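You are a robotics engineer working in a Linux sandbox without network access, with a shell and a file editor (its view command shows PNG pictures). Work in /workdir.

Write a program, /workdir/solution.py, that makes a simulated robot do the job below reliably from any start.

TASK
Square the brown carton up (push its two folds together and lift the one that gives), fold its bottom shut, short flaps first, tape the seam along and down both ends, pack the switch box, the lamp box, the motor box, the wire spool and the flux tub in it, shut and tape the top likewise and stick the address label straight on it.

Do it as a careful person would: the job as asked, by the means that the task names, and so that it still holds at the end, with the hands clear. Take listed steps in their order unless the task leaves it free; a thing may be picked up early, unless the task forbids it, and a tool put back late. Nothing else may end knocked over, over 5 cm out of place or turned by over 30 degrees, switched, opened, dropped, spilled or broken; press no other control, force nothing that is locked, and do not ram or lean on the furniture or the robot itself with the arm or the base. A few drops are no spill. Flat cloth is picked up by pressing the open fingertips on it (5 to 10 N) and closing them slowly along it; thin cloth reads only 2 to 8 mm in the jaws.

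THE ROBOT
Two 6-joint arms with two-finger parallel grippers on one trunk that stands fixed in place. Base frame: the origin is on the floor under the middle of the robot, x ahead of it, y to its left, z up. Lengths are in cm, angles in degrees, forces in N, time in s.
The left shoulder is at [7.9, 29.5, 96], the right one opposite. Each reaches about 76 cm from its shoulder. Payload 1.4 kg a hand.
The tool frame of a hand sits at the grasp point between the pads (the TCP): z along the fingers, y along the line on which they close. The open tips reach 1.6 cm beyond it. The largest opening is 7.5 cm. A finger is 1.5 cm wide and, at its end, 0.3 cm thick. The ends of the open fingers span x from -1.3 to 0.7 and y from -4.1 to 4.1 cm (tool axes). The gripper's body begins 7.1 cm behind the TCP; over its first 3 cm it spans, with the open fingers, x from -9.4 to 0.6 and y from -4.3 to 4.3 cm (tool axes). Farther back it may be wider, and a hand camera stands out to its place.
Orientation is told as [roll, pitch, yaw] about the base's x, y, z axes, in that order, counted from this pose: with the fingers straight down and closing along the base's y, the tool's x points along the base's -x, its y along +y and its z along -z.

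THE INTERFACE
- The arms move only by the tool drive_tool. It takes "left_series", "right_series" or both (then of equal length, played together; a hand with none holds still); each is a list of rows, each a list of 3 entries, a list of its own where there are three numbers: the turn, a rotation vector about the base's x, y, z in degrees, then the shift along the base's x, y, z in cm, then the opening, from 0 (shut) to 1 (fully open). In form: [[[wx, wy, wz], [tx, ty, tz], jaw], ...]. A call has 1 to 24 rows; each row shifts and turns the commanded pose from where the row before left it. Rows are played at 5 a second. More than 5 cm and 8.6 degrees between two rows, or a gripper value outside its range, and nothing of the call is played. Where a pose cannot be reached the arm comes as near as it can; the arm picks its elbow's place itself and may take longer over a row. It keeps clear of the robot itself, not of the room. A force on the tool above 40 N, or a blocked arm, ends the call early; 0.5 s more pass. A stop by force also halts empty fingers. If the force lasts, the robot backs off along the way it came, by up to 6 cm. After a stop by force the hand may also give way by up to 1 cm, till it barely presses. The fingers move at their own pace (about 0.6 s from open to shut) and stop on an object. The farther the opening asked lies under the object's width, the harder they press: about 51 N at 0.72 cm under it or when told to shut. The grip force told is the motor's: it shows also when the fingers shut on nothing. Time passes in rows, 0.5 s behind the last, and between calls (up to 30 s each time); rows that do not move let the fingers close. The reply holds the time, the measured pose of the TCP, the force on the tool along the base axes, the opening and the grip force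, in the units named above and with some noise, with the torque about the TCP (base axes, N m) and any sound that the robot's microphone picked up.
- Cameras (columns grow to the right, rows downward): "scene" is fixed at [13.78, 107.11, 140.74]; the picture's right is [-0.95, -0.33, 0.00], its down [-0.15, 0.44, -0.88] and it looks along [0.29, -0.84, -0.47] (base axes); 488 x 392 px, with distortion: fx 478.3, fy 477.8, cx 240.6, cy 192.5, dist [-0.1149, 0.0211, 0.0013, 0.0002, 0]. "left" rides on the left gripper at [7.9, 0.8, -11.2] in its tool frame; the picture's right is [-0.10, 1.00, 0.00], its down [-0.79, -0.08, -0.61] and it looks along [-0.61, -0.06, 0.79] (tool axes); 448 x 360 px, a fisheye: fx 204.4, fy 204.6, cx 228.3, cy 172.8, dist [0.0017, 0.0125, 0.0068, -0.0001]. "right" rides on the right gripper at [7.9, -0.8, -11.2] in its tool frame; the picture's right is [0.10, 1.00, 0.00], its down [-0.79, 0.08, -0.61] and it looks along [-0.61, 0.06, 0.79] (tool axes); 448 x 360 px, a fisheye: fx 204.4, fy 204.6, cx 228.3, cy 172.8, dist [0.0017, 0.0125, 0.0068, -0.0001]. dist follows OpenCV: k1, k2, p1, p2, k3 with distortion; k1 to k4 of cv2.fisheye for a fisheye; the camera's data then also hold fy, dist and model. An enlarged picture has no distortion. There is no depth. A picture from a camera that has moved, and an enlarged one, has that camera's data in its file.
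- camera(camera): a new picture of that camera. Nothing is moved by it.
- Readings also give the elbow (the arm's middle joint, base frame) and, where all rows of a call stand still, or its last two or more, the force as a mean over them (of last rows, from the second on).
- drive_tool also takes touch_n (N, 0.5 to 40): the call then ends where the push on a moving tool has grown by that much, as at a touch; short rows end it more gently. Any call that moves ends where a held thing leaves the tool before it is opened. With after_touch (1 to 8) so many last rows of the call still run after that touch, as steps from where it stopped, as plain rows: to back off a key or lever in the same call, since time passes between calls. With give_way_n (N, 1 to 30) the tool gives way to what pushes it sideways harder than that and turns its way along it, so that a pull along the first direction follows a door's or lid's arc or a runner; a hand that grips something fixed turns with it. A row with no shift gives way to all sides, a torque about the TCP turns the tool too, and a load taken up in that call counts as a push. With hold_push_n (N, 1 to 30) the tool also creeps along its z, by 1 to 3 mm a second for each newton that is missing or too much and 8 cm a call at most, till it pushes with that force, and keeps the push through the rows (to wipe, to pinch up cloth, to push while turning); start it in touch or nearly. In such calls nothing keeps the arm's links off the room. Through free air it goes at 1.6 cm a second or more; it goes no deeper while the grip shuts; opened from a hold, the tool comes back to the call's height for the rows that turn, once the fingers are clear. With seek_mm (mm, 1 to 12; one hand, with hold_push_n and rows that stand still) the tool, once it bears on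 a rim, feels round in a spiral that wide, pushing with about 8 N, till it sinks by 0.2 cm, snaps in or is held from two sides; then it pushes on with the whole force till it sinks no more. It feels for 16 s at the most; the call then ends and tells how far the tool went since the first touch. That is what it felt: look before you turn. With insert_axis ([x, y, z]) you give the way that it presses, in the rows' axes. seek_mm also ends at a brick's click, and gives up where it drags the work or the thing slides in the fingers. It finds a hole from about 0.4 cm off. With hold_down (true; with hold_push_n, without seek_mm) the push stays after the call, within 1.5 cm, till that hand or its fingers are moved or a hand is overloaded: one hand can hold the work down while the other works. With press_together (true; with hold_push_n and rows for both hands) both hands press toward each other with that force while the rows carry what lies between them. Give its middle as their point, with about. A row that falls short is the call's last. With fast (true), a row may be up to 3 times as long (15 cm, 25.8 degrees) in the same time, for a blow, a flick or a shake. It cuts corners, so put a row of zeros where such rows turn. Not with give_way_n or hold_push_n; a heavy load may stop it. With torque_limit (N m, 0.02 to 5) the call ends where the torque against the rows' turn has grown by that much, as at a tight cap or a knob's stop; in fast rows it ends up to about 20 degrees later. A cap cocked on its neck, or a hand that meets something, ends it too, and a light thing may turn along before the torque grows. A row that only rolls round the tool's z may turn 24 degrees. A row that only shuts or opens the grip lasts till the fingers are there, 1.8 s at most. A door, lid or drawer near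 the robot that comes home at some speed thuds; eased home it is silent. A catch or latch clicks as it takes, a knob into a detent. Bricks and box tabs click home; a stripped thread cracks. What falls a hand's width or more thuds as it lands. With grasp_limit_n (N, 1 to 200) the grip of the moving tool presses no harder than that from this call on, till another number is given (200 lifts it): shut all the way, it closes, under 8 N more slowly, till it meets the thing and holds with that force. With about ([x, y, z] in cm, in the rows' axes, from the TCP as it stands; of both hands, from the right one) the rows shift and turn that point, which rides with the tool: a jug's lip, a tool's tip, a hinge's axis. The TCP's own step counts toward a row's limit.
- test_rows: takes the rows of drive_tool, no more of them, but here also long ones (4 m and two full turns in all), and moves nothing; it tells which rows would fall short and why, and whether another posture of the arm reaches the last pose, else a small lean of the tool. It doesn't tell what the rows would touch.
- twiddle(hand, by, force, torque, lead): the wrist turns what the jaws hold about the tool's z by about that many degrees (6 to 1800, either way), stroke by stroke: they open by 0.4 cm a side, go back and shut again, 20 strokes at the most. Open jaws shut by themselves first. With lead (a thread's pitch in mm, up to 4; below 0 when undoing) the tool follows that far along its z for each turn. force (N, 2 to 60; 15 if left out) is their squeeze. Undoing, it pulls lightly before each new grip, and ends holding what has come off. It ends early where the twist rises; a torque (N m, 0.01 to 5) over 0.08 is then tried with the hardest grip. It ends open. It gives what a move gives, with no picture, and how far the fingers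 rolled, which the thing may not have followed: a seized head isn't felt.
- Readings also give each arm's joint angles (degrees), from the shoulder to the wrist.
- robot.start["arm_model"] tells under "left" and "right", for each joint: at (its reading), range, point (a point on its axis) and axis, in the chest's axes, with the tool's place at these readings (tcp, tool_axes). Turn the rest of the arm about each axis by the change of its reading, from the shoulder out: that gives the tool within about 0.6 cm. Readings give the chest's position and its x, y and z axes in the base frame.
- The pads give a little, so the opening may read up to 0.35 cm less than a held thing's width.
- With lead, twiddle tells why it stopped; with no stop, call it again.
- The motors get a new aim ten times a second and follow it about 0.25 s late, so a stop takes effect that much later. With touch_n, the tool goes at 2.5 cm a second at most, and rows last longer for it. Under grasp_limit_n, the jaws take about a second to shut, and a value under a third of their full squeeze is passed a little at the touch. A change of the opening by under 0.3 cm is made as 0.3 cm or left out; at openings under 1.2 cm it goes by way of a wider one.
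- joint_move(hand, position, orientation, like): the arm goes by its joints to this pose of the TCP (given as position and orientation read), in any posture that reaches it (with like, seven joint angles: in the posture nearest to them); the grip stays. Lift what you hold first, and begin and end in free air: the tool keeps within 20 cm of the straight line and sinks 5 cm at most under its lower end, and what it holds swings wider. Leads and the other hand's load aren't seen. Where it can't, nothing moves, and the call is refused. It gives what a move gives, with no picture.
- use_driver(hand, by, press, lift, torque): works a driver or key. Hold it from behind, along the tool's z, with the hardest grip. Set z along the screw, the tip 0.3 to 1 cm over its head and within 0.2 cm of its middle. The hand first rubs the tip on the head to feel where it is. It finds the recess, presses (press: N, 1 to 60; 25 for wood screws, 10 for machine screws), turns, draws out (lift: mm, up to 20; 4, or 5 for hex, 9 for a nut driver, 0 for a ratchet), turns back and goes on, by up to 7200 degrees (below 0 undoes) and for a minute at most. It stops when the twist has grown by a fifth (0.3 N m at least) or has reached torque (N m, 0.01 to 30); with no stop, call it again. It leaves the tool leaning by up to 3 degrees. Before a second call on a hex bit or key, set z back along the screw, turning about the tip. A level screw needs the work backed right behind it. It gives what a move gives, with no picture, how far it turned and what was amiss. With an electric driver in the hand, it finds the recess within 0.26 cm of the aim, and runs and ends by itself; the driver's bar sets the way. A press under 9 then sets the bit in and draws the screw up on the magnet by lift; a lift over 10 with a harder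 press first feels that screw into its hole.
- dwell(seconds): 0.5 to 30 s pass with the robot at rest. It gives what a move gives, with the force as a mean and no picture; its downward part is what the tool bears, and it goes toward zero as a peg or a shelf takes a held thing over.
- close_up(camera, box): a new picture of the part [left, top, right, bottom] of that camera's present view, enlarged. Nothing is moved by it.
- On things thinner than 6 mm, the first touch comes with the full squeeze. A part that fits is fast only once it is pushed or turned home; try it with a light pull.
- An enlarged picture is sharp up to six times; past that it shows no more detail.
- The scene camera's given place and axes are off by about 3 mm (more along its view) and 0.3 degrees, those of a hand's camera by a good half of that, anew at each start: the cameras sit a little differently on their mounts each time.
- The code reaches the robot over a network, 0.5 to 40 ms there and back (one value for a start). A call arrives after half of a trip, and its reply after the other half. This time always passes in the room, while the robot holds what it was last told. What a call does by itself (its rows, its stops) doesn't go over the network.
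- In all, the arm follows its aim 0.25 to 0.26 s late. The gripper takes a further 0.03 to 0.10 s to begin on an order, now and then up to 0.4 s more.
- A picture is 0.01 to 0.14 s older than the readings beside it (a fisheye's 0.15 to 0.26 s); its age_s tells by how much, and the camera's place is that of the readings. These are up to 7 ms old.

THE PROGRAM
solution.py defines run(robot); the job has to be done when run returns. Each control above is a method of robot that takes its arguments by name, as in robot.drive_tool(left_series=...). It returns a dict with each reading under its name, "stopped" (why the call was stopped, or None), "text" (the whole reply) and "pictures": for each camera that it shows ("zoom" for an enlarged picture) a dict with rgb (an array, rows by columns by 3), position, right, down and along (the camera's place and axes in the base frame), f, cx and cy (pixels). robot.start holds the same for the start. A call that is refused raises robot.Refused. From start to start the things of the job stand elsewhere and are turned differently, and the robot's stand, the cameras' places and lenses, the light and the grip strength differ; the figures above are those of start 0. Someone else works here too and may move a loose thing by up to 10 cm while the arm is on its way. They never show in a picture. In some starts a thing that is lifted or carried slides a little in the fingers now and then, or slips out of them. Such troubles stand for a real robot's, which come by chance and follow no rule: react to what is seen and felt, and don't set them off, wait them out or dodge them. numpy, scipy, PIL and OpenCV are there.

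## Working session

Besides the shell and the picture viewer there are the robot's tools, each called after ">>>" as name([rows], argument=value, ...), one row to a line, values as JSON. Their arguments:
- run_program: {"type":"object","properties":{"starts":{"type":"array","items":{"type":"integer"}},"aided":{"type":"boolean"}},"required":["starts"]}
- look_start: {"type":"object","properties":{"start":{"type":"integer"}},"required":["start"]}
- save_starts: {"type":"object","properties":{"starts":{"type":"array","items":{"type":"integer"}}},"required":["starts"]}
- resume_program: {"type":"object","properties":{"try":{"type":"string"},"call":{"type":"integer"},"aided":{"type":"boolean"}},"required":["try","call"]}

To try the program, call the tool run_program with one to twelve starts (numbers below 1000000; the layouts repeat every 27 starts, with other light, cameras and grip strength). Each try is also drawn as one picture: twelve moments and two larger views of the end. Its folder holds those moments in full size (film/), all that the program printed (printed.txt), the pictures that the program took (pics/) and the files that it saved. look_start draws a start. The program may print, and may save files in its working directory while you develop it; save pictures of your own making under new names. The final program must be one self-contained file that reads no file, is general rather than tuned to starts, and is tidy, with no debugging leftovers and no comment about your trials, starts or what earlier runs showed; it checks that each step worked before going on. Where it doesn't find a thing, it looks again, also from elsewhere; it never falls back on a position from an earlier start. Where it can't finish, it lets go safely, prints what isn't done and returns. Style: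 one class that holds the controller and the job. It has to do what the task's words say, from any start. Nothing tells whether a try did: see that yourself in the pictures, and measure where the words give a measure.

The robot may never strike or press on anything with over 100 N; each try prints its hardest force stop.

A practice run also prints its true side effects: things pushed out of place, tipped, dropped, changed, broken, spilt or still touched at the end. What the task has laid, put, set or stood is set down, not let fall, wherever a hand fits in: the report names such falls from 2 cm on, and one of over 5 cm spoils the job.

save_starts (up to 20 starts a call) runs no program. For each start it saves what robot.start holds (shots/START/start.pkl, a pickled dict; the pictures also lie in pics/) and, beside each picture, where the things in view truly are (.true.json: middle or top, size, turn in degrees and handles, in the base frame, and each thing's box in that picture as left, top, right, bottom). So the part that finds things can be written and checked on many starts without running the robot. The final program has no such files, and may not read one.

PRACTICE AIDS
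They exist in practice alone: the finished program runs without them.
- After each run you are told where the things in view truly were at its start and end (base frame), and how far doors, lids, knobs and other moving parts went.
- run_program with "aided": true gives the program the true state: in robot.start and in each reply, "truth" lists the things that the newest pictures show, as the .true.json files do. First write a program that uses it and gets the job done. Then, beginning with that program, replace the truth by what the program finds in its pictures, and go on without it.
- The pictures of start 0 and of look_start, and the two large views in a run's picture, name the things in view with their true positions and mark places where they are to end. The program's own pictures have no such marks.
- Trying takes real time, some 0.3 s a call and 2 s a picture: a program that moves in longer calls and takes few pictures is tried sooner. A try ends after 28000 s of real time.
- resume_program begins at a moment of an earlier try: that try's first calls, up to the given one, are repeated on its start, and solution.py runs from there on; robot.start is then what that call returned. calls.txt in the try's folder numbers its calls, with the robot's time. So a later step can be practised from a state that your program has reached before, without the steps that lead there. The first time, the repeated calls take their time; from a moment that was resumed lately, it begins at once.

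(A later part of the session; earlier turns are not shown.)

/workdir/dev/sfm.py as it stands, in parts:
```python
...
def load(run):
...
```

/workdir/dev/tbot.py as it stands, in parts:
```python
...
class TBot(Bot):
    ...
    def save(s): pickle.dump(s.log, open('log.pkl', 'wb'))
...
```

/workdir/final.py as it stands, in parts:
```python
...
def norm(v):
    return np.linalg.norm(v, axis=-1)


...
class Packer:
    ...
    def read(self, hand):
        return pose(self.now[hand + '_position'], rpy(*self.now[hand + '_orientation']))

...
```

>>> run_program(starts=[1023,2050,3077,4004,5009,6021,7023,8010])

```text
start 1023: the program ran to its end; ended at 1253 s after 671 calls; force stops 0; side effects: none; picture: runs/124_start1023/film.png
truly, at the start (base frame, cm): brown carton middle [52.9, 17.7, 74.2], turned -95.0 degrees; switch box middle [48.5, 42.2, 75.6], turned -91.0 degrees; brown carton inside top [48.0, 18.1, 81.8], turned -95.0 degrees; lamp box middle [57.2, 45.4, 75.7], turned -2.0 degrees; motor box middle [56.2, 37.9, 76.1], turned -7.0 degrees; wire spool middle [41.3, 46.7, 75.8], turned 86.0 degrees; flux tub middle [40.9, 38.7, 76.3], turned -94.0 degrees; address label middle [60.6, -36.7, 81.5], turned -85.0 degrees; brown carton back bottom flap middle [42.3, 3.6, 75.1], turned to 0.0 degrees (shut 90.0, open 0.0); brown carton back wall middle [51.6, 2.8, 75.1], turned to 178.0 degrees (shut 90.0, open 0.0); brown carton front bottom flap middle [43.6, 18.5, 74.2], turned to 0.0 degrees (shut 90.0, open 0.0); brown carton left bottom flap middle [44.2, 21.5, 74.8], turned to 0.0 degrees (shut 90.0, open 0.0); blue tape gun middle [48.9, -18.9, 76.9], turned 1.0 degrees; brown carton left wall middle [53.2, 20.7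, 74.8], turned to 2.0 degrees (shut 90.0, open 0.0); brown carton back top flap middle [61.0, 2.0, 75.1], turned to 0.0 degrees (shut 90.0, open 0.0); order tray middle [49.0, 42.2, 74.6], turned -94.0 degrees
truly, at the end (base frame, cm): brown carton middle [48.3, 8.6, 79.7], turned -30.0 degrees; address label middle [42.2, -1.9, 85.5], turned -119.0 degrees; order tray middle [49.0, 42.2, 74.6], turned -94.0 degrees; blue tape gun middle [47.6, -19.5, 76.9], turned 1.0 degrees; brown carton left wall middle [35.5, 7.1, 79.7], turned to 87.4 degrees (shut 90.0, open 0.0); brown carton left top flap middle [38.9, 5.4, 84.8], turned to 91.3 degrees (shut 90.0, open 0.0); label feeder middle [64.4, -36.4, 77.7], turned -85.0 degrees; brown carton front top flap middle [46.4, 5.3, 85.3], turned to 90.0 degrees (shut 90.0, open 0.0); brown carton back wall middle [41.2, -5.0, 79.7], turned to 92.6 degrees (shut 90.0, open 0.0); brown carton back top flap middle [43.1, -1.7, 85.3], turned to 90.1 degrees (shut 90.0, open 0.0)
truly, parts that move: brown carton back bottom flap turns from 90 (shut) to 0 (open) degrees: 0 at the start, -14 to 90.3 on the way, 90 at the end; brown carton back wall turns from 90 (shut) to 0 (open) degrees: 178 at the start, 45 to 178 on the way, 92.6 at the end; brown carton front bottom flap turns from 90 (shut) to 0 (open) degrees: 0 at the start, -2 to 90.4 on the way, 90 at the end; brown carton left bottom flap turns from 90 (shut) to 0 (open) degrees: 0 at the start, 0 to 154.8 on the way, 89.7 at the end; brown carton left wall turns from 90 (shut) to 0 (open) degrees: 2 at the start, 2 to 135 on the way, 87.4 at the end; brown carton back top flap turns from 90 (shut) to 0 (open) degrees: 0 at the start, -2.2 to 90.4 on the way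, 90.1 at the end; brown carton left top flap turns from 90 (shut) to 0 (open) degrees: 0 at the start, -81.1 to 162.7 on the way, 91.3 at the end; brown carton front top flap turns from 90 (shut) to 0 (open) degrees: 0 at the start, -14.6 to 90.4 on the way, 90 at the end
The label sits 1 degrees off straight.
The carton is packed, taped and labelled.

start 2050: the program ran to its end; ended at 1256 s after 659 calls; force stops 0; side effects: none; picture: runs/124_start2050/film.png
truly, at the start (base frame, cm): brown carton middle [47.0, 21.5, 74.2], turned -90.0 degrees; switch box middle [45.9, 44.7, 75.6], turned -73.0 degrees; brown carton inside top [42.0, 21.5, 81.8], turned -90.0 degrees; lamp box middle [53.2, 50.4, 75.7], turned 16.0 degrees; motor box middle [54.6, 42.9, 76.1], turned 11.0 degrees; wire spool middle [37.7, 46.7, 75.8], turned 104.0 degrees; flux tub middle [39.8, 39.0, 76.3], turned -76.0 degrees; address label middle [47.9, -33.8, 81.5], turned -64.0 degrees; brown carton back bottom flap middle [37.6, 6.5, 75.1], turned to 0.0 degrees (shut 90.0, open 0.0); brown carton back wall middle [47.0, 6.5, 75.1], turned to 178.0 degrees (shut 90.0, open 0.0); brown carton front bottom flap middle [37.6, 21.5, 74.2], turned to 0.0 degrees (shut 90.0, open 0.0); blue tape gun middle [48.1, -11.0, 76.9], turned 4.0 degrees; brown carton left bottom flap middle [38.0, 24.5, 74.8], turned to 0.0 degrees (shut 90.0, open 0.0); brown carton back top flap middle [56.4, 6.5, 75.1], turned to 0.0 degrees (shut 90.0, open 0.0); brown carton left wall middle [47.0, 24.5, 74.8], turned to 2.0 degrees (shut 90.0, open 0.0); order tray middle [46.4, 44.8, 74.6], turned -76.0 degrees
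truly, at the end (base frame, cm): brown carton middle [50.3, 16.3, 79.7], turned -26.0 degrees; address label middle [45.1, 5.2, 85.5], turned -115.0 degrees; order tray middle [46.4, 44.8, 74.6], turned -76.0 degrees; label feeder middle [51.4, -32.1, 77.7], turned -64.0 degrees; brown carton left top flap middle [41.1, 12.4, 84.8], turned to 91.8 degrees (shut 90.0, open 0.0); brown carton left wall middle [37.6, 13.9, 79.7], turned to 87.4 degrees (shut 90.0, open 0.0); brown carton front top flap middle [48.6, 12.9, 85.3], turned to 90.1 degrees (shut 90.0, open 0.0); brown carton back top flap middle [45.8, 5.7, 85.3], turned to 90.1 degrees (shut 90.0, open 0.0); blue tape gun middle [46.7, -11.6, 76.9], turned 6.0 degrees
truly, parts that move: brown carton back bottom flap turns from 90 (shut) to 0 (open) degrees: 0 at the start, -14.4 to 90.5 on the way, 90 at the end; brown carton back wall turns from 90 (shut) to 0 (open) degrees: 178 at the start, 45 to 178 on the way, 92.6 at the end; brown carton front bottom flap turns from 90 (shut) to 0 (open) degrees: 0 at the start, -2 to 90.4 on the way, 90 at the end; brown carton left bottom flap turns from 90 (shut) to 0 (open) degrees: 0 at the start, 0 to 156 on the way, 89.7 at the end; brown carton back top flap turns from 90 (shut) to 0 (open) degrees: 0 at the start, -0.6 to 90.4 on the way, 90.1 at the end; brown carton left wall turns from 90 (shut) to 0 (open) degrees: 2 at the start, 2 to 135 on the way, 87.4 at the end; brown carton left top flap turns from 90 (shut) to 0 (open) degrees: 0 at the start, -78.6 to 163.6 on the way, 91.8 at the end; brown carton right wall turns from 90 (shut) to 0 (open) degrees: 2 at the start, 2 to 94 on the way, 87.4 at the end
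The label sits 1 degrees off straight.
The carton is packed, taped and labelled.

start 3077: the program ran to its end; ended at 1408 s after 735 calls; force stops 0; side effects: none; picture: runs/124_start3077/film.png
truly, at the start (base frame, cm): brown carton middle [53.1, 13.4, 74.2], turned -100.0 degrees; switch box middle [46.0, 37.2, 75.6], turned -82.0 degrees; brown carton inside top [48.2, 14.2, 81.8], turned -100.0 degrees; lamp box middle [54.1, 41.8, 75.7], turned 7.0 degrees; motor box middle [54.3, 34.2, 76.1], turned 2.0 degrees; wire spool middle [38.1, 40.5, 75.8], turned 95.0 degrees; flux tub middle [39.1, 32.6, 76.3], turned -85.0 degrees; address label middle [58.7, -40.4, 81.5], turned -93.0 degrees; brown carton back bottom flap middle [41.2, 0.2, 75.1], turned to 0.0 degrees (shut 90.0, open 0.0); brown carton right bottom flap middle [41.1, -2.8, 74.4], turned to -0.0 degrees (shut 90.0, open 0.0); brown carton back wall middle [50.5, -1.4, 75.1], turned to 178.0 degrees (shut 90.0, open 0.0); brown carton front bottom flap middle [43.8, 15.0, 74.2], turned to 0.0 degrees (shut 90.0, open 0.0); brown carton left bottom flap middle [44.7, 17.9, 74.8], turned to 0.0 degrees (shut 90.0, open 0.0); blue tape gun middle [49.9, -22.2, 76.9], turned 14.0 degrees; brown carton left wall middle [53.6, 16.4, 74.8], turned to 2.0 degrees (shut 90.0, open 0.0); brown carton back top flap middle [59.7, -3.0, 75.1], turned to 0.0 degrees (shut 90.0, open 0.0)
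truly, at the end (base frame, cm): brown carton middle [47.3, 6.3, 79.7], turned -33.0 degrees; address label middle [40.8, -3.9, 85.5], turned -122.0 degrees; order tray middle [46.5, 37.3, 74.6], turned -85.0 degrees; blue tape gun middle [48.3, -22.7, 76.9], turned 14.0 degrees; label feeder middle [62.5, -40.6, 77.7], turned -93.0 degrees; brown carton back wall middle [39.6, -7.0, 79.7], turned to 92.6 degrees (shut 90.0, open 0.0); brown carton left wall middle [34.5, 5.4, 79.7], turned to 87.4 degrees (shut 90.0, open 0.0); brown carton left top flap middle [37.8, 3.5, 84.8], turned to 92.3 degrees (shut 90.0, open 0.0); brown carton back top flap middle [41.6, -3.8, 85.3], turned to 90.2 degrees (shut 90.0, open 0.0); brown carton front top flap middle [45.3, 3.1, 85.3], turned to 90.2 degrees (shut 90.0, open 0.0); orange t-shirt middle [63.9, 59.7, 77.1], its own corners (two of the hem, then the upper outer ends) [[67.1, 60.8, 74.9], [64.5, 61.5, 74.1], [58.1, 68.3, 74.1], [66.6, 49.7, 74.2]], the middle of its top edge [59.5, 58.0, 74.2], 21% lying open
truly, parts that move: brown carton back bottom flap turns from 90 (shut) to 0 (open) degrees: 0 at the start, -14.8 to 90.4 on the way, 90 at the end; brown carton right bottom flap turns from 90 (shut) to 0 (open) degrees: -0 at the start, -0 to 160.1 on the way, 89.7 at the end; brown carton back wall turns from 90 (shut) to 0 (open) degrees: 178 at the start, 45 to 178 on the way, 92.6 at the end; brown carton front bottom flap turns from 90 (shut) to 0 (open) degrees: 0 at the start, -3.3 to 90.3 on the way, 90 at the end; brown carton left bottom flap turns from 90 (shut) to 0 (open) degrees: 0 at the start, 0 to 158.6 on the way, 89.7 at the end; brown carton left wall turns from 90 (shut) to 0 (open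) degrees: 2 at the start, 2 to 135 on the way, 87.4 at the end; brown carton back top flap turns from 90 (shut) to 0 (open) degrees: 0 at the start, -0.8 to 90.4 on the way, 90.2 at the end; brown carton left top flap turns from 90 (shut) to 0 (open) degrees: 0 at the start, -80.7 to 164.5 on the way, 92.3 at the end
Trouble in packing the wire spool: an arm was stopped: stopped in row 1 (left hand): the held thing left the tool; the commanded pose is now the measured one.
The label sits 1 degrees off straight.
The carton is packed, taped and labelled.

start 4004: the program ran to its end; ended at 1540 s after 839 calls; force stops 0; side effects: none; picture: runs/124_start4004/film.png
truly, at the start (base frame, cm): brown carton middle [40.2, 18.9, 74.2], turned -78.0 degrees; switch box middle [39.0, 41.3, 75.6], turned -87.0 degrees; brown carton inside top [35.4, 17.9, 81.8], turned -78.0 degrees; lamp box middle [47.5, 45.1, 75.7], turned 2.0 degrees; motor box middle [47.0, 37.5, 76.1], turned -3.0 degrees; wire spool middle [31.5, 45.3, 75.8], turned 90.0 degrees; flux tub middle [31.8, 37.3, 76.3], turned -90.0 degrees; address label middle [40.6, -37.5, 81.5], turned -69.0 degrees; brown carton back bottom flap middle [34.1, 2.3, 75.1], turned to 0.0 degrees (shut 90.0, open 0.0); order tray middle [39.5, 41.3, 74.6], turned -90.0 degrees; brown carton front bottom flap middle [31.0, 17.0, 74.2], turned to 0.0 degrees (shut 90.0, open 0.0); brown carton back wall middle [43.3, 4.2, 75.1], turned to 178.0 degrees (shut 90.0, open 0.0); brown carton left bottom flap middle [30.8, 20.0, 74.8], turned to 0.0 degrees (shut 90.0, open 0.0); brown carton left wall middle [39.6, 21.9, 74.8], turned to 2.0 degrees (shut 90.0, open 0.0); blue tape gun middle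 [38.0, -14.3, 76.9], turned -4.0 degrees; brown carton left top flap middle [48.4, 23.7, 74.8], turned to 0.0 degrees (shut 90.0, open 0.0)
truly, at the end (base frame, cm): brown carton middle [47.8, 12.1, 79.8], turned -27.0 degrees; address label middle [42.4, 1.9, 85.5], turned -117.0 degrees; label feeder middle [44.2, -36.2, 77.7], turned -69.0 degrees; order tray middle [39.5, 41.3, 74.6], turned -90.0 degrees; blue tape gun middle [36.3, -15.0, 76.9], turned -1.0 degrees; brown carton left top flap middle [38.5, 8.4, 84.9], turned to 90.7 degrees (shut 90.0, open 0.0); brown carton left wall middle [35.0, 10.0, 79.7], turned to 87.5 degrees (shut 90.0, open 0.0); brown carton front top flap middle [46.0, 8.7, 85.3], turned to 90.0 degrees (shut 90.0, open 0.0); orange t-shirt middle [53.9, 64.7, 77.1], its own corners (two of the hem, then the upper outer ends) [[57.1, 65.8, 74.9], [54.5, 66.5, 74.1], [48.1, 73.3, 74.1], [56.6, 54.7, 74.2]], the middle of its top edge [49.5, 63.0, 74.2], 21% lying open; brown carton back top flap middle [43.0, 1.5, 85.3], turned to 89.9 degrees (shut 90.0, open 0.0)
truly, parts that move: brown carton back bottom flap turns from 90 (shut) to 0 (open) degrees: 0 at the start, -15.5 to 90.3 on the way, 89.9 at the end; brown carton front bottom flap turns from 90 (shut) to 0 (open) degrees: 0 at the start, -1.5 to 90.4 on the way, 89.9 at the end; brown carton back wall turns from 90 (shut) to 0 (open) degrees: 178 at the start, 45 to 178 on the way, 92.5 at the end; brown carton left bottom flap turns from 90 (shut) to 0 (open) degrees: 0 at the start, 0 to 155.4 on the way, 89.7 at the end; brown carton left wall turns from 90 (shut) to 0 (open) degrees: 2 at the start, 2 to 135 on the way, 87.5 at the end; brown carton left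 top flap turns from 90 (shut) to 0 (open) degrees: 0 at the start, -82 to 161 on the way, 90.7 at the end; brown carton back top flap turns from 90 (shut) to 0 (open) degrees: 0 at the start, -2.6 to 90.4 on the way, 89.9 at the end; brown carton front top flap turns from 90 (shut) to 0 (open) degrees: 0 at the start, -14.5 to 90.3 on the way, 90 at the end
Trouble in taping the bottom: the tape gun has turned in the fingers.
The label sits 1 degrees off straight.
The carton is packed, taped and labelled.

start 5009: the program ran to its end; ended at 1315 s after 692 calls; force stops 0; side effects: none; picture: runs/124_start5009/film.png
truly, at the start (base frame, cm): brown carton middle [41.3, 12.8, 74.2], turned -93.0 degrees; switch box middle [39.5, 35.5, 75.6], turned -87.0 degrees; brown carton inside top [36.3, 13.0, 81.8], turned -93.0 degrees; lamp box middle [48.0, 39.3, 75.7], turned 2.0 degrees; motor box middle [47.5, 31.7, 76.1], turned -3.0 degrees; wire spool middle [32.0, 39.5, 75.8], turned 90.0 degrees; flux tub middle [32.2, 31.5, 76.3], turned -90.0 degrees; address label middle [41.8, -44.0, 81.5], turned -65.0 degrees; brown carton back bottom flap middle [31.2, -1.7, 75.1], turned to 0.0 degrees (shut 90.0, open 0.0); brown carton back wall middle [40.6, -2.2, 75.1], turned to 178.0 degrees (shut 90.0, open 0.0); brown carton front bottom flap middle [31.9, 13.2, 74.2], turned to 0.0 degrees (shut 90.0, open 0.0); brown carton left bottom flap middle [32.4, 16.2, 74.8], turned to 0.0 degrees (shut 90.0, open 0.0); brown carton left wall middle [41.4, 15.8, 74.8], turned to 2.0 degrees (shut 90.0, open 0.0); brown carton back top flap middle [49.9, -2.6, 75.1], turned to 0.0 degrees (shut 90.0, open 0.0); blue tape gun middle [39.5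, -21.9, 76.9], turned 0.0 degrees; brown carton front top flap middle [50.6, 12.3, 74.2], turned to 0.0 degrees (shut 90.0, open 0.0)
truly, at the end (base frame, cm): brown carton middle [43.4, 7.6, 79.7], turned -11.0 degrees; address label middle [41.2, -4.2, 85.5], turned -101.0 degrees; label feeder middle [45.3, -42.4, 77.7], turned -65.0 degrees; order tray middle [40.0, 35.5, 74.6], turned -90.0 degrees; blue tape gun middle [37.5, -22.3, 76.9], turned 0.0 degrees; orange t-shirt middle [53.9, 59.7, 77.1], its own corners (two of the hem, then the upper outer ends) [[57.1, 60.8, 74.9], [54.5, 61.5, 74.1], [48.1, 68.3, 74.1], [56.6, 49.7, 74.2]], the middle of its top edge [49.5, 58.0, 74.2], 21% lying open; brown carton back wall middle [41.1, -7.6, 79.7], turned to 92.6 degrees (shut 90.0, open 0.0); brown carton back top flap middle [41.8, -3.9, 85.3], turned to 90.1 degrees (shut 90.0, open 0.0); brown carton front top flap middle [42.6, 3.8, 85.3], turned to 90.1 degrees (shut 90.0, open 0.0); brown carton left top flap middle [35.5, 1.4, 84.8], turned to 91.1 degrees (shut 90.0, open 0.0); brown carton left wall middle [31.7, 2.0, 79.7], turned to 87.4 degrees (shut 90.0, open 0.0)
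truly, parts that move: brown carton back bottom flap turns from 90 (shut) to 0 (open) degrees: 0 at the start, -16.3 to 90.4 on the way, 90 at the end; brown carton back wall turns from 90 (shut) to 0 (open) degrees: 178 at the start, 45 to 178 on the way, 92.6 at the end; brown carton front bottom flap turns from 90 (shut) to 0 (open) degrees: 0 at the start, -5.1 to 90.3 on the way, 90 at the end; brown carton left bottom flap turns from 90 (shut) to 0 (open) degrees: 0 at the start, 0 to 155.7 on the way, 89.7 at the end; brown carton left wall turns from 90 (shut) to 0 (open) degrees: 2 at the start, 2 to 135 on the way, 87.4 at the end; brown carton back top flap turns from 90 (shut) to 0 (open) degrees: 0 at the start, -0.8 to 90.4 on the way, 90.1 at the end; brown carton front top flap turns from 90 (shut) to 0 (open) degrees: 0 at the start, -17.6 to 90.3 on the way, 90.1 at the end; brown carton left top flap turns from 90 (shut) to 0 (open) degrees: 0 at the start, -79.6 to 161.8 on the way, 91.1 at the end
The label sits 0 degrees off straight.
The carton is packed, taped and labelled.

start 6021: the program ran to its end; ended at 1202 s after 648 calls; force stops 0; side effects: none; picture: runs/124_start6021/film.png
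truly, at the start (base frame, cm): brown carton middle [52.1, 1.2, 74.2], turned -116.0 degrees; switch box middle [52.9, 26.1, 75.6], turned -85.0 degrees; brown carton inside top [47.6, 3.4, 81.8], turned -116.0 degrees; lamp box middle [61.2, 30.3, 75.7], turned 4.0 degrees; motor box middle [61.0, 22.7, 76.1], turned -1.0 degrees; wire spool middle [45.2, 29.8, 75.8], turned 92.0 degrees; flux tub middle [45.8, 21.8, 76.3], turned -88.0 degrees; address label middle [52.0, -51.2, 81.5], turned -97.0 degrees; brown carton back bottom flap middle [37.0, -8.0, 75.1], turned to 0.0 degrees (shut 90.0, open 0.0); brown carton right bottom flap middle [36.0, -10.9, 74.4], turned to -0.0 degrees (shut 90.0, open 0.0); brown carton back wall middle [45.4, -12.2, 75.1], turned to 178.0 degrees (shut 90.0, open 0.0); brown carton front bottom flap middle [43.7, 5.4, 74.2], turned to 0.0 degrees (shut 90.0, open 0.0); brown carton back top flap middle [53.8, -16.4, 75.1], turned to 0.0 degrees (shut 90.0, open 0.0); brown carton left bottom flap middle [45.4, 7.9, 74.8], turned to 0.0 degrees (shut 90.0, open 0.0); brown carton left wall middle [53.4, 3.9, 74.8], turned to 2.0 degrees (shut 90.0, open 0.0); brown carton front top flap middle [60.5, -2.9, 74.2], turned to 0.0 degrees (shut 90.0, open 0.0)
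truly, at the end (base frame, cm): brown carton middle [48.0, 3.2, 79.7], turned -35.0 degrees; address label middle [41.1, -6.3, 85.5], turned -123.0 degrees; label feeder middle [55.7, -51.7, 77.7], turned -96.0 degrees; blue tape gun middle [55.0, -32.1, 76.9], turned 5.0 degrees; order tray middle [53.4, 26.2, 74.6], turned -88.0 degrees; brown carton back wall middle [39.8, -9.8, 79.7], turned to 92.6 degrees (shut 90.0, open 0.0); brown carton back top flap middle [41.9, -6.7, 85.3], turned to 90.1 degrees (shut 90.0, open 0.0); brown carton right top flap middle [49.4, -7.4, 84.8], turned to 91.0 degrees (shut 90.0, open 0.0); brown carton left wall middle [35.1, 2.8, 79.7], turned to 87.4 degrees (shut 90.0, open 0.0); brown carton right wall middle [52.6, -9.4, 79.7], turned to 87.4 degrees (shut 90.0, open 0.0); brown carton left top flap middle [38.3, 0.7, 84.8], turned to 92.4 degrees (shut 90.0, open 0.0)
truly, parts that move: brown carton back bottom flap turns from 90 (shut) to 0 (open) degrees: 0 at the start, -15.5 to 90.4 on the way, 90 at the end; brown carton right bottom flap turns from 90 (shut) to 0 (open) degrees: -0 at the start, -0 to 169.1 on the way, 89.7 at the end; brown carton back wall turns from 90 (shut) to 0 (open) degrees: 178 at the start, 45 to 178 on the way, 92.6 at the end; brown carton front bottom flap turns from 90 (shut) to 0 (open) degrees: 0 at the start, -2.3 to 90.4 on the way, 90 at the end; brown carton back top flap turns from 90 (shut) to 0 (open) degrees: 0 at the start, -1.2 to 90.4 on the way, 90.1 at the end; brown carton left bottom flap turns from 90 (shut) to 0 (open) degrees: 0 at the start, 0 to 153.8 on the way, 89.7 at the end; brown carton left wall turns from 90 (shut) to 0 (open) degrees: 2 at the start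, 2 to 135 on the way, 87.4 at the end; brown carton front top flap turns from 90 (shut) to 0 (open) degrees: 0 at the start, -15.1 to 90.4 on the way, 90.2 at the end
The label sits 1 degrees off straight.
The carton is packed, taped and labelled.

start 7023: the program ran to its end; ended at 1325 s after 718 calls; force stops 0; side effects: none; picture: runs/124_start7023/film.png
truly, at the start (base frame, cm): brown carton middle [50.7, 14.8, 74.2], turned -77.0 degrees; switch box middle [49.1, 40.6, 75.6], turned -85.0 degrees; brown carton inside top [45.9, 13.7, 81.8], turned -77.0 degrees; lamp box middle [57.4, 44.7, 75.7], turned 4.0 degrees; motor box middle [57.2, 37.1, 76.1], turned -1.0 degrees; wire spool middle [41.4, 44.4, 75.8], turned 92.0 degrees; flux tub middle [41.9, 36.4, 76.3], turned -88.0 degrees; address label middle [48.9, -37.3, 81.5], turned -108.0 degrees; brown carton back bottom flap middle [44.9, -1.9, 75.1], turned to 0.0 degrees (shut 90.0, open 0.0); brown carton front bottom flap middle [41.6, 12.7, 74.2], turned to 0.0 degrees (shut 90.0, open 0.0); brown carton left bottom flap middle [41.3, 15.7, 74.8], turned to 0.0 degrees (shut 90.0, open 0.0); brown carton back wall middle [54.0, 0.2, 75.1], turned to 178.0 degrees (shut 90.0, open 0.0); blue tape gun middle [48.5, -19.4, 76.9], turned 13.0 degrees; brown carton left wall middle [50.0, 17.7, 74.8], turned to 2.0 degrees (shut 90.0, open 0.0); order tray middle [49.6, 40.6, 74.6], turned -88.0 degrees; brown carton back top flap middle [63.2, 2.2, 75.1], turned to 0.0 degrees (shut 90.0, open 0.0)
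truly, at the end (base frame, cm): brown carton middle [48.0, 8.8, 79.7], turned -27.0 degrees; address label middle [42.0, -1.7, 85.5], turned -115.0 degrees; label feeder middle [52.6, -38.5, 77.7], turned -108.0 degrees; order tray middle [49.6, 40.6, 74.6], turned -88.0 degrees; blue tape gun middle [48.7, -19.6, 76.9], turned 12.0 degrees; brown carton left top flap middle [38.7, 5.0, 84.8], turned to 91.2 degrees (shut 90.0, open 0.0); brown carton left wall middle [35.2, 6.6, 79.7], turned to 87.4 degrees (shut 90.0, open 0.0); brown carton front top flap middle [46.2, 5.4, 85.3], turned to 90.0 degrees (shut 90.0, open 0.0); brown carton back wall middle [41.6, -5.2, 79.8], turned to 92.6 degrees (shut 90.0, open 0.0); brown carton back top flap middle [43.3, -1.8, 85.3], turned to 90.0 degrees (shut 90.0, open 0.0)
truly, parts that move: brown carton back bottom flap turns from 90 (shut) to 0 (open) degrees: 0 at the start, -14.4 to 90.3 on the way, 89.9 at the end; brown carton front bottom flap turns from 90 (shut) to 0 (open) degrees: 0 at the start, -2.5 to 90.4 on the way, 89.9 at the end; brown carton left bottom flap turns from 90 (shut) to 0 (open) degrees: 0 at the start, 0 to 156.2 on the way, 89.7 at the end; brown carton back wall turns from 90 (shut) to 0 (open) degrees: 178 at the start, 45 to 178 on the way, 92.6 at the end; brown carton left wall turns from 90 (shut) to 0 (open) degrees: 2 at the start, 2 to 135 on the way, 87.4 at the end; brown carton back top flap turns from 90 (shut) to 0 (open) degrees: 0 at the start, -1.3 to 90.4 on the way, 90 at the end; brown carton left top flap turns from 90 (shut) to 0 (open) degrees: 0 at the start, -81.6 to 162.2 on the way, 91.2 at the end; brown carton front top flap turns from 90 (shut) to 0 (open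) degrees: 0 at the start, -14.6 to 90.4 on the way, 90 at the end
The label sits 2 degrees off straight.
The carton is packed, taped and labelled.

start 8010: the program ran to its end; ended at 1201 s after 651 calls; force stops 0; side effects: none; picture: runs/124_start8010/film.png
truly, at the start (base frame, cm): switch box middle [53.1, 36.5, 75.6], turned -87.0 degrees; brown carton inside top [48.5, 15.6, 81.8], turned -100.0 degrees; lamp box middle [61.6, 40.3, 75.7], turned 2.0 degrees; motor box middle [61.1, 32.7, 76.1], turned -3.0 degrees; wire spool middle [45.6, 40.5, 75.8], turned 90.0 degrees; flux tub middle [45.8, 32.5, 76.3], turned -90.0 degrees; address label middle [57.1, -40.6, 81.5], turned -101.0 degrees; brown carton back bottom flap middle [41.6, 1.6, 75.1], turned to 0.0 degrees (shut 90.0, open 0.0); brown carton right bottom flap middle [41.5, -1.5, 74.4], turned to -0.0 degrees (shut 90.0, open 0.0); brown carton back wall middle [50.8, 0.0, 75.1], turned to 178.0 degrees (shut 90.0, open 0.0); brown carton front bottom flap middle [44.1, 16.3, 74.2], turned to 0.0 degrees (shut 90.0, open 0.0); brown carton left bottom flap middle [45.0, 19.2, 74.8], turned to 0.0 degrees (shut 90.0, open 0.0); brown carton left wall middle [53.9, 17.7, 74.8], turned to 2.0 degrees (shut 90.0, open 0.0); brown carton back top flap middle [60.1, -1.6, 75.1], turned to 0.0 degrees (shut 90.0, open 0.0); blue tape gun middle [54.7, -23.1, 76.9], turned 0.0 degrees; order tray middle [53.6, 36.5, 74.6], turned -90.0 degrees
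truly, at the end (base frame, cm): brown carton middle [48.3, 6.9, 79.7], turned -33.0 degrees; address label middle [42.3, -3.2, 85.5], turned -122.0 degrees; order tray middle [53.6, 36.5, 74.6], turned -90.0 degrees; label feeder middle [60.9, -41.3, 77.7], turned -101.0 degrees; blue tape gun middle [54.1, -23.3, 76.9], turned -1.0 degrees; brown carton left wall middle [35.4, 6.2, 79.7], turned to 87.4 degrees (shut 90.0, open 0.0); brown carton back wall middle [40.5, -6.3, 79.7], turned to 92.6 degrees (shut 90.0, open 0.0); brown carton left top flap middle [38.7, 4.2, 84.8], turned to 92.4 degrees (shut 90.0, open 0.0); brown carton back top flap middle [42.6, -3.1, 85.3], turned to 90.1 degrees (shut 90.0, open 0.0); brown carton front top flap middle [46.2, 3.7, 85.3], turned to 90.0 degrees (shut 90.0, open 0.0); brown carton right top flap middle [50.1, -3.6, 84.7], turned to 92.6 degrees (shut 90.0, open 0.0)
truly, parts that move: brown carton back bottom flap turns from 90 (shut) to 0 (open) degrees: 0 at the start, -14.3 to 90.3 on the way, 90 at the end; brown carton right bottom flap turns from 90 (shut) to 0 (open) degrees: -0 at the start, -0 to 158.4 on the way, 89.7 at the end; brown carton back wall turns from 90 (shut) to 0 (open) degrees: 178 at the start, 45 to 178 on the way, 92.6 at the end; brown carton front bottom flap turns from 90 (shut) to 0 (open) degrees: 0 at the start, -2.4 to 90.3 on the way, 90 at the end; brown carton left bottom flap turns from 90 (shut) to 0 (open) degrees: 0 at the start, 0 to 158.8 on the way, 89.7 at the end; brown carton left wall turns from 90 (shut) to 0 (open) degrees: 2 at the start, 2 to 135 on the way, 87.4 at the end; brown carton back top flap turns from 90 (shut) to 0 (open) degrees: 0 at the start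, -1 to 90.4 on the way, 90.1 at the end; brown carton left top flap turns from 90 (shut) to 0 (open) degrees: 0 at the start, -81.3 to 164.4 on the way, 92.4 at the end
The label sits 1 degrees off straight.
The carton is packed, taped and labelled.
```

```bash
cd /workdir; d=runs/124_start4004; ls $d $d/film | tr '\n' ' '; ls $d/pics | wc -l; ls $d/pics | tail -4; sed -n '1,3p' $d/calls.txt | cut -c1-200; grep -c camera $d/calls.txt; cat $d/printed.txt
```

```text
runs/124_start4004: calls.txt film film.png pics printed.txt solution.py  runs/124_start4004/film: 00_0s.png 01_38s.png 02_116s.png 03_163s.png 04_247s.png 05_349s.png 06_535s.png 07_749s.png 08_927s.png 09_1087s.png 10_1339s.png 11_1540s.png 360
890_right.json
890_right.png
892_right.json
892_right.png
1 2.0 s drive_tool
2 6.3 s drive_tool
3 9.1 s drive_tool
177
Trouble in taping the bottom: the tape gun has turned in the fingers.
The label sits 1 degrees off straight.
The carton is packed, taped and labelled.
```

```bash
cd /workdir; cat > ver.py <<'E'
import sys,glob,json,numpy as np
from PIL import Image,ImageDraw
rows=[]
for d in sys.argv[1:]:
    P=[(f[:-5]+'.png',f.split('_')[-1][:-5],json.load(open(f))) for f in sorted(glob.glob(d+'/pics/*.json'),key=lambda f:int(f.split('/')[-1].split('_')[0]))]
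    P=[(f,h,np.array(j['position']),np.array(j['along'])) for f,h,j in P if 'position' in j]
    def hit(p,a,z): return p+a*(z-p[2])/a[2]
    ins=[i for i,(f,h,p,a) in enumerate(P) if h=='left' and a[2]<-.85 and np.linalg.norm(p[:2]-[43,0])<11 and 100<p[2]<116 and i>30]
    tape=[i for i,(f,h,p,a) in enumerate(P) if i>30 and h=='right' and P[i-1][1]=='right' and P[i-2][1]=='left' and 92<p[2]<102 and np.linalg.norm(p-[52,-6,83])<27 and P[i-1][2][2]>p[2]+6]
    left=[i for i,x in enumerate(P) if x[1]=='left']
    top=[i for i in tape if i>ins[-1]] if ins else []; bot=[i for i in tape if ins and i<ins[-1]]
    pick=[bot[-1]-2,bot[-1]] if bot else [0,0]
    pick+=[ins[-1] if ins else 0]+([top[0]] if top else [0])+[left[-1]]
    ims=[Image.open(P[i][0]).convert('RGB').crop((94,50,364,290)) for i in pick]
    r=Image.new('RGB',(270*5,240))
    for k,im in enumerate(ims): r.paste(im,(270*k,0))
    ImageDraw.Draw(r).text((3,3),d.split('_')[-1],fill='yellow'); rows.append(r)
M=Image.new('RGB',(1350,240*len(rows)))
for k,r in enumerate(rows): M.paste(r,(0,240*k))
M.save('m.png')
E
python ver.py runs/124_start{1023,2050,3077,4004} && cp m.png m1.png && python ver.py runs/124_start{5009,6021,7023,8010}
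```

```text
(no output)
```

View /workdir/m1.png

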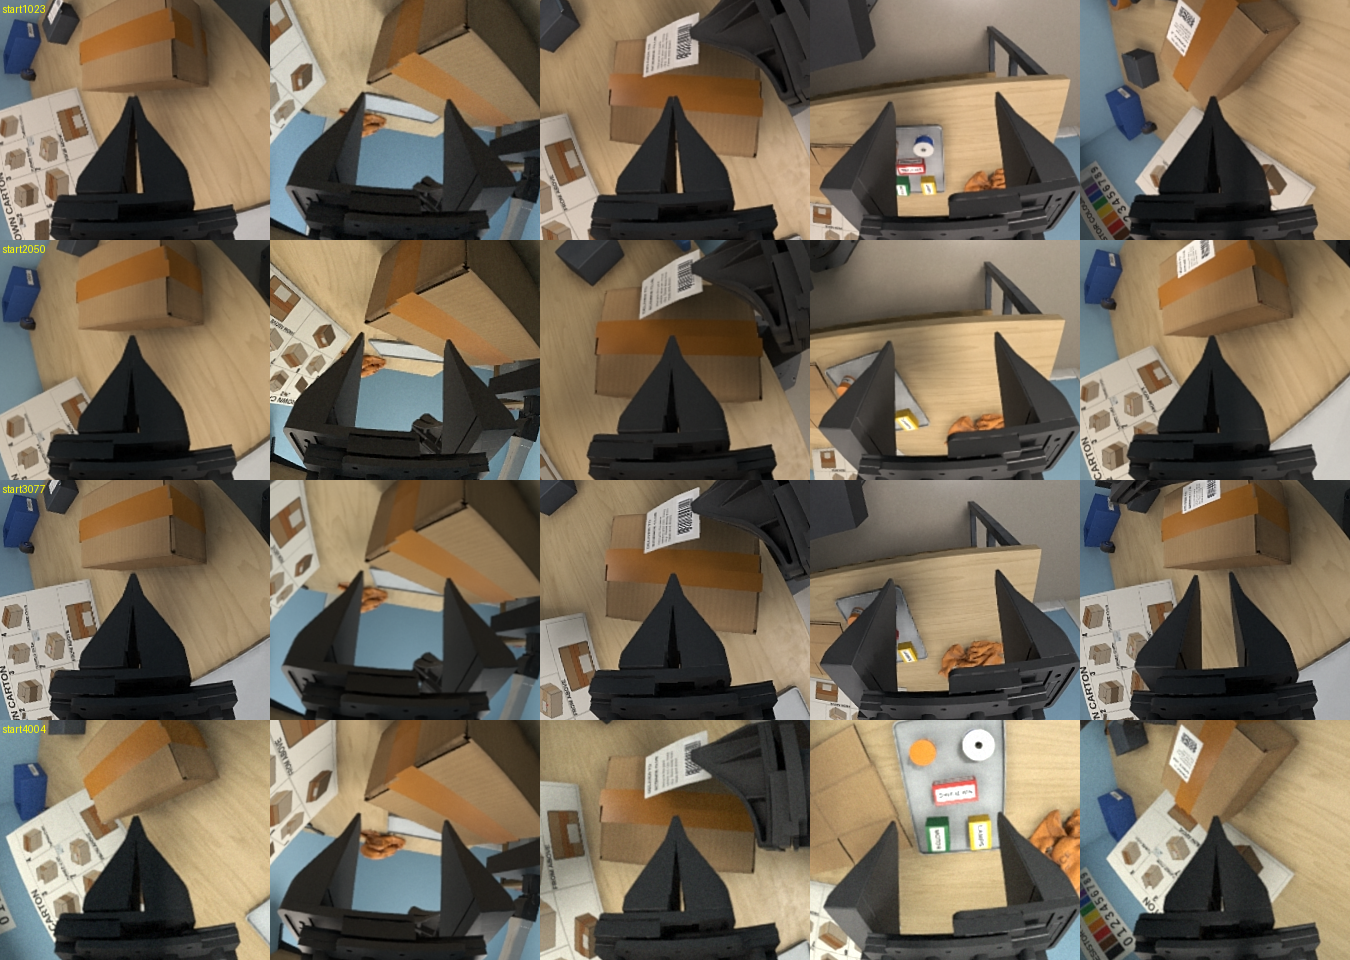

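View /workdir/m.png

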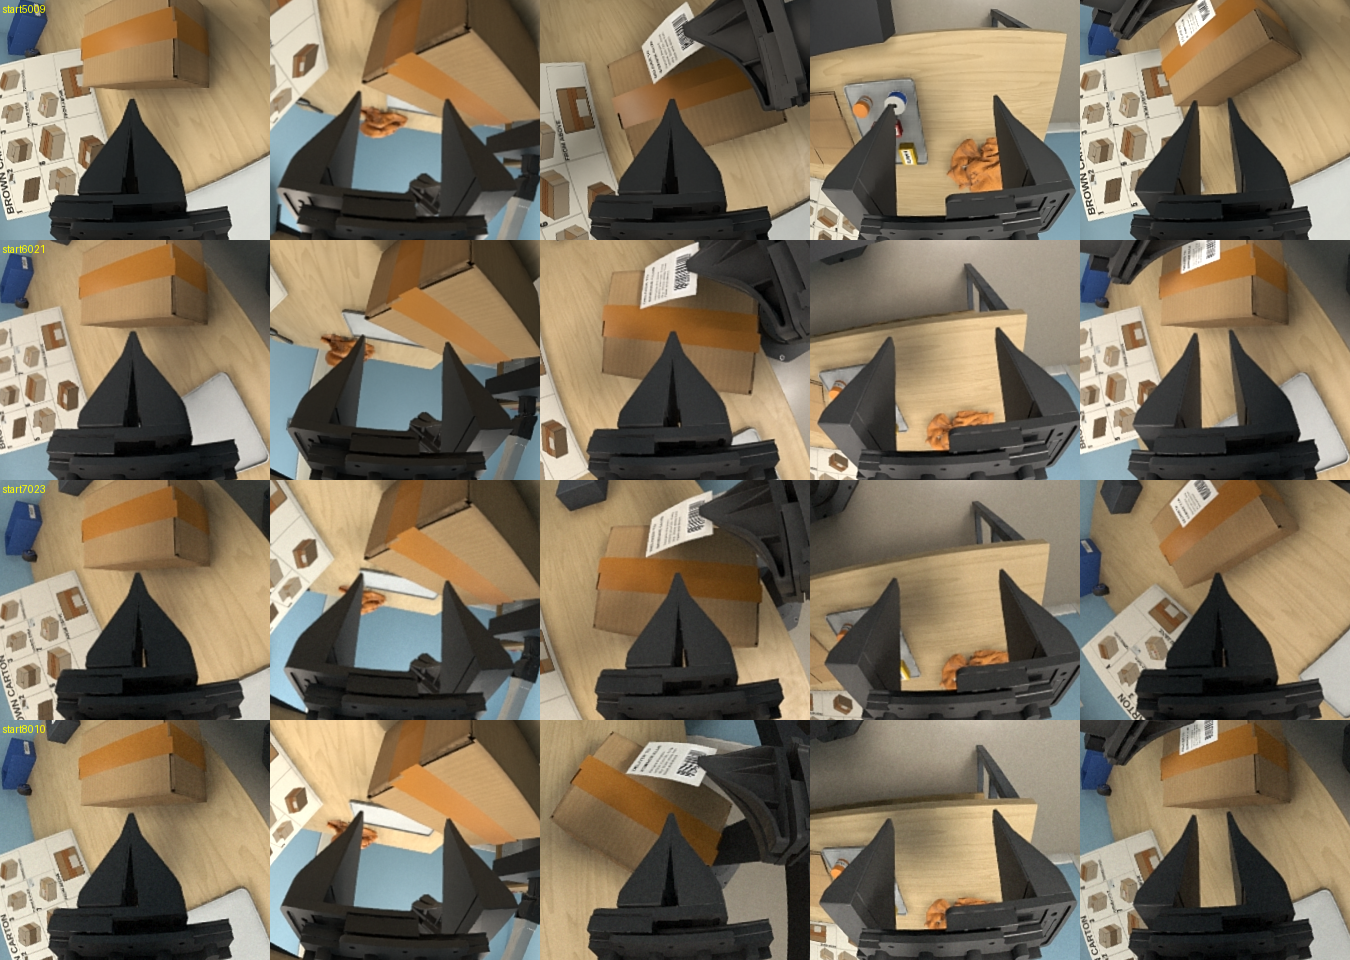

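```bash
cd /workdir; cat > ver.py <<'E'
import sys,glob,json,numpy as np
from PIL import Image,ImageDraw
def picks(d):
    P=[(f[:-5]+'.png',f.split('_')[-1][:-5],json.load(open(f))) for f in sorted(glob.glob(d+'/pics/*.json'),key=lambda f:int(f.split('/')[-1].split('_')[0]))]
    P=[(f,h,np.array(j['position']),np.array(j['along'])) for f,h,j in P if 'position' in j]
    tape=[i for i,(f,h,p,a) in enumerate(P) if i>30 and h=='right' and P[i-1][1]=='right' and P[i-2][1]=='left' and 92<p[2]<102 and np.linalg.norm(p-[52,-6,83])<27 and P[i-1][2][2]>p[2]+6]
    ins=[i for i,(f,h,p,a) in enumerate(P) if h=='left' and a[2]<-.85 and np.linalg.norm(p[:2]-[43,0])<11 and 100<p[2]<116 and 30<i<tape[-1]]
    bot=[i for i in tape if i<ins[-1]][-1]; left=[i for i,x in enumerate(P) if x[1]=='left']
    return [P[i][0] for i in (bot-2,bot,ins[-1],tape[-1]-2,tape[-1],left[-1])]
cols=[int(c) for c in sys.argv[1]]; D=sys.argv[2:]; W,H=225,190; per=6//len(cols)
M=Image.new('RGB',(W*6,H*-(-len(D)//per)))
for n,d in enumerate(D):
    p=picks(d); x,y=W*len(cols)*(n%per),H*(n//per)
    for k,c in enumerate(cols): M.paste(Image.open(p[c]).convert('RGB').crop((94,0,364,228)).resize((W,H),Image.LANCZOS),(x+W*k,y))
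    ImageDraw.Draw(M).text((x+3,y+3),d.split('_')[-1],fill='yellow')
M.save('m.png')
E
python ver.py 012 runs/124_start*; ls runs | head -20 | tr '\n' ' '; ls runs/00[3-6]*/pics/*zoom* dev o1 o2 pics 2>/dev/null | head -20
```

```text
003_start1 004_start1 005_start2 006_start1 007_start1 007_start12 008_start1 009_start1 010_start1 010_start12 011_start1 012_start1 013_start1 014_start1 015_start1 016_start1 017_start1 018_start1 019_start1 020_start1 o1
o2
runs/004_start1/pics/001_zoom.json
runs/004_start1/pics/001_zoom.png
runs/004_start1/pics/002_zoom.json
runs/004_start1/pics/002_zoom.png
runs/004_start1/pics/003_zoom.json
runs/004_start1/pics/003_zoom.png
runs/005_start2/pics/001_zoom.json
runs/005_start2/pics/001_zoom.png
runs/005_start2/pics/002_zoom.json
runs/005_start2/pics/002_zoom.png
runs/005_start2/pics/003_zoom.json
runs/005_start2/pics/003_zoom.png
runs/005_start2/pics/004_zoom.json
runs/005_start2/pics/004_zoom.png
runs/005_start2/pics/005_zoom.json
runs/005_start2/pics/005_zoom.png
runs/006_start1/pics/010_zoom.json
runs/006_start1/pics/010_zoom.pngTraceback (most recent call last):
  File "/workdir/ver.py", line 13, in <module>
    p=picks(d); x,y=W*len(cols)*(n%per),H*(n//per)
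  File "/workdir/ver.py", line 8, in picks
    bot=[i for i in tape if i<ins[-1]][-1]; left=[i for i,x in enumerate(P) if x[1]=='left']
        ~~~~~~~~~~~~~~~~~~~~~~~~~~~~~~^^^^
IndexError: list index out of range
```

View /workdir/m.png

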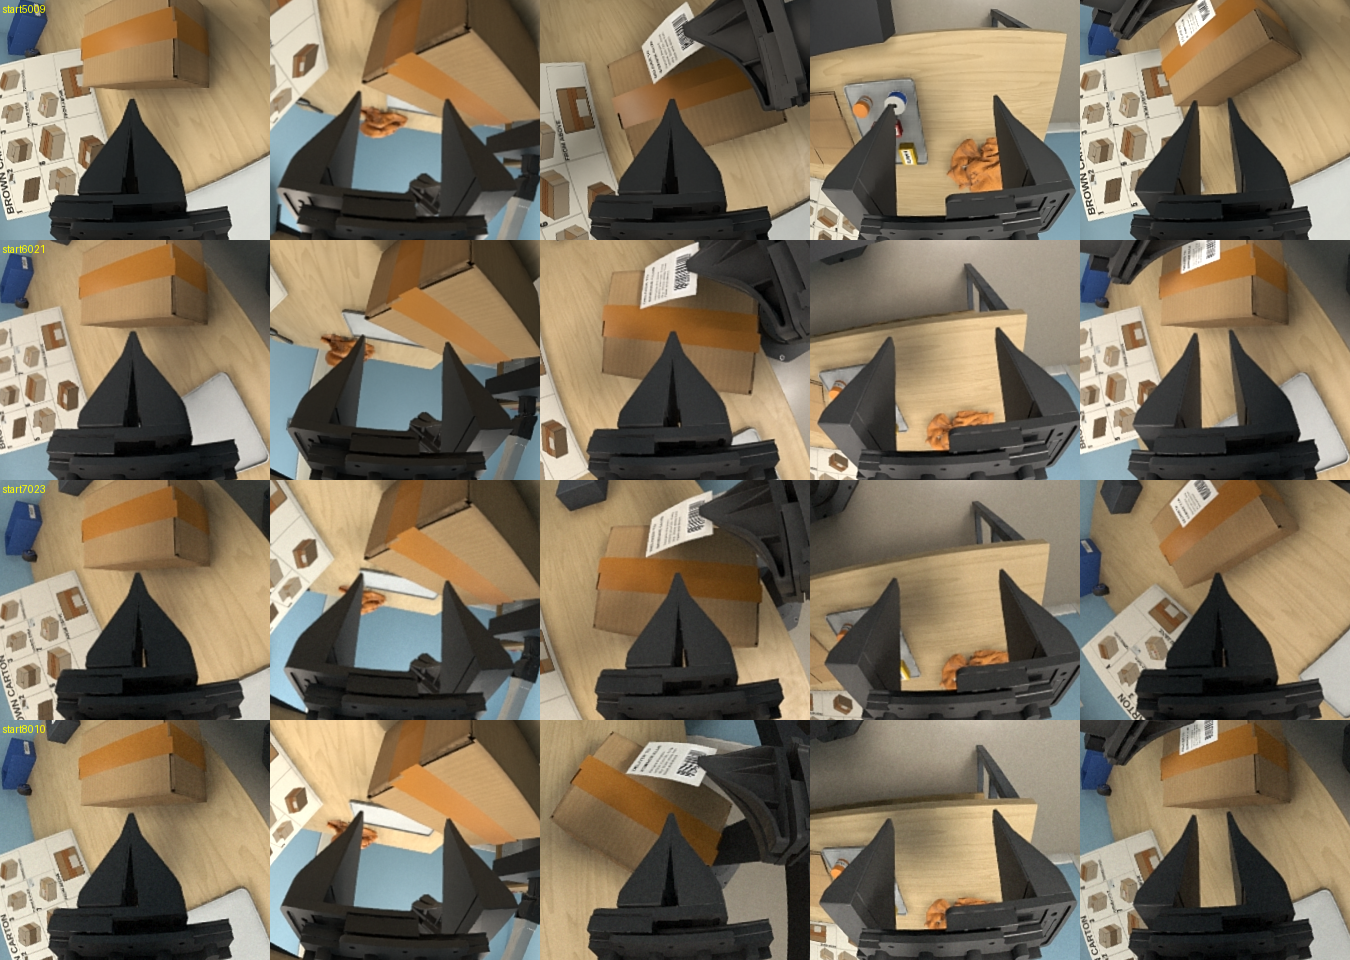

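```bash
cd /workdir; python - <<'E'
s=open('ver.py').read()
s=s.replace("    bot=[i for i in tape if i<ins[-1]][-1];","    bot=[i for i,(f,h,p,a) in enumerate(P) if 30<i<ins[-1] and h=='right' and P[i-1][1]=='right' and P[i-2][1]=='left' and np.linalg.norm(p-[52,-6,90.5])<25 and p[2]>97 and P[i-1][2][2]>p[2]+6][-1];")
open('ver.py','w').write(s)
E
python ver.py 012 runs/124_start* && python - <<'E'
from PIL import Image
import glob
M=Image.open('/workdir/m.png'); z=Image.open('/workdir/runs/004_start1/pics/001_zoom.png').convert('RGB'); print(z.size,M.size)
E
```

```text
Traceback (most recent call last):
  File "/workdir/ver.py", line 13, in <module>
    p=picks(d); x,y=W*len(cols)*(n%per),H*(n//per)
  File "/workdir/ver.py", line 8, in picks
    bot=[i for i,(f,h,p,a) in enumerate(P) if 30<i<ins[-1] and h=='right' and P[i-1][1]=='right' and P[i-2][1]=='left' and np.linalg.norm(p-[52,-6,90.5])<25 and p[2]>97 and P[i-1][2][2]>p[2]+6][-1]; left=[i for i,x in enumerate(P) if x[1]=='left']
        ~~~~~~~~~~~~~~~~~~~~~~~~~~~~~~~~~~~~~~~~~~~~~~~~~~~~~~~~~~~~~~~~~~~~~~~~~~~~~~~~~~~~~~~~~~~~~~~~~~~~~~~~~~~~~~~~~~~~~~~~~~~~~~~~~~~~~~~~~~~~~~~~~~~~~~~~~~~~~~~~~~~~~~~~~~~~~~~~~~~~~~~~~^^^^
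IndexError: list index out of range
```

```bash
cd /workdir; python - <<'E'
import glob,json,numpy as np
d='runs/124_start1023'
P=[(f.split('/')[-1][:-5],json.load(open(f))) for f in sorted(glob.glob(d+'/pics/*.json'),key=lambda f:int(f.split('/')[-1].split('_')[0]))]
print(len(P),' '.join('%s%s'%(n[:5],np.round(j['position']).astype(int).tolist()) for n,j in P if 'position' in j and 230<int(n.split('_')[0])<450).replace(', ',','))
E
grep -n "^def rim" -A8 src/e_carton.py; grep -n "DEPTH" src/e_carton.py | head -3
```

```text
138 241_l[29,25,118] 244_r[43,-25,117] 247_r[38,-40,110] 249_r[37,-45,95] 255_r[37,-45,92] 257_r[41,-43,94] 259_r[46,-40,96] 261_r[47,-38,96] 263_r[48,-35,96] 265_r[51,-28,98] 267_r[56,-21,98] 280_r[52,-17,104] 289_r[44,-13,103] 317_r[27,-2,110] 319_r[31,-12,112] 321_r[35,-19,111] 323_r[38,-24,107] 325_r[40,-31,103] 327_r[40,-38,99] 329_r[37,-45,92] 335_l[29,25,115] 337_r[42,-25,114] 339_l[37,15,120] 341_r[40,-18,122] 343_r[58,-28,104] 355_l[30,23,115] 357_r[43,-23,110] 367_l[31,18,112] 370_r[42,-23,111] 383_l[30,23,110] 386_r[43,-22,115] 404_l[33,19,114] 406_r[43,-26,110] 410_l[41,37,101] 412_l[40,49,94] 422_l[34,8,106] 425_l[40,45,101] 427_l[39,55,95] 439_l[29,6,108] 442_l[48,41,101] 445_l[48,35,96]
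16:def rim(box, numbers=None):
17-    """The frame in the middle of the rim: x along the seam, y to the far wall, z out of the carton."""
18-    x, y, yaw = (box.numbers if numbers is None else numbers).T[:3]
19-    return flat(x, y, yaw) @ (pose([0, 0, 7.85], spin(0, 90)) if box.lying else pose([0, 0, box.depth]))
20-
21-
22-def hinges(box, numbers=None):
23-    """Frames on the four hinges (x along, y outward, z along the wall), and those of the flaps on them."""
24-    numbers = box.numbers if numbers is None else numbers
8:FLAP, OPEN_DEPTH, SHUT_DEPTH = 7.5, 18.7, 11.55
11:def carton(x, y, yaw, skew=0, flaps=(0, 0, 0, 0), depth=OPEN_DEPTH, lying=False):
73:    loose = box.depth == OPEN_DEPTH and box.numbers[4:6].min() < 70
```

```bash
cd /workdir; sed -i 's/\[52,-6,90.5\])<25/[52,-6,90.5])<31/; s/a\[2\]<-.85 and np.linalg.norm(p\[:2\]-\[43,0\])<11 and 100<p\[2\]<116/p[1]<12 and 98<p[2]<116/' ver.py; python ver.py 012 runs/124_start*
```

```text
Traceback (most recent call last):
  File "/workdir/ver.py", line 13, in <module>
    p=picks(d); x,y=W*len(cols)*(n%per),H*(n//per)
  File "/workdir/ver.py", line 8, in picks
    bot=[i for i,(f,h,p,a) in enumerate(P) if 30<i<ins[-1] and h=='right' and P[i-1][1]=='right' and P[i-2][1]=='left' and np.linalg.norm(p-[52,-6,90.5])<31 and p[2]>97 and P[i-1][2][2]>p[2]+6][-1]; left=[i for i,x in enumerate(P) if x[1]=='left']
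        ~~~~~~~~~~~~~~~~~~~~~~~~~~~~~~~~~~~~~~~~~~~~~~~~~~~~~~~~~~~~~~~~~~~~~~~~~~~~~~~~~~~~~~~~~~~~~~~~~~~~~~~~~~~~~~~~~~~~~~~~~~~~~~~~~~~~~~~~~~~~~~~~~~~~~~~~~~~~~~~~~~~~~~~~~~~~~~~~~~~~~~~~~^^^^
IndexError: list index out of range
```

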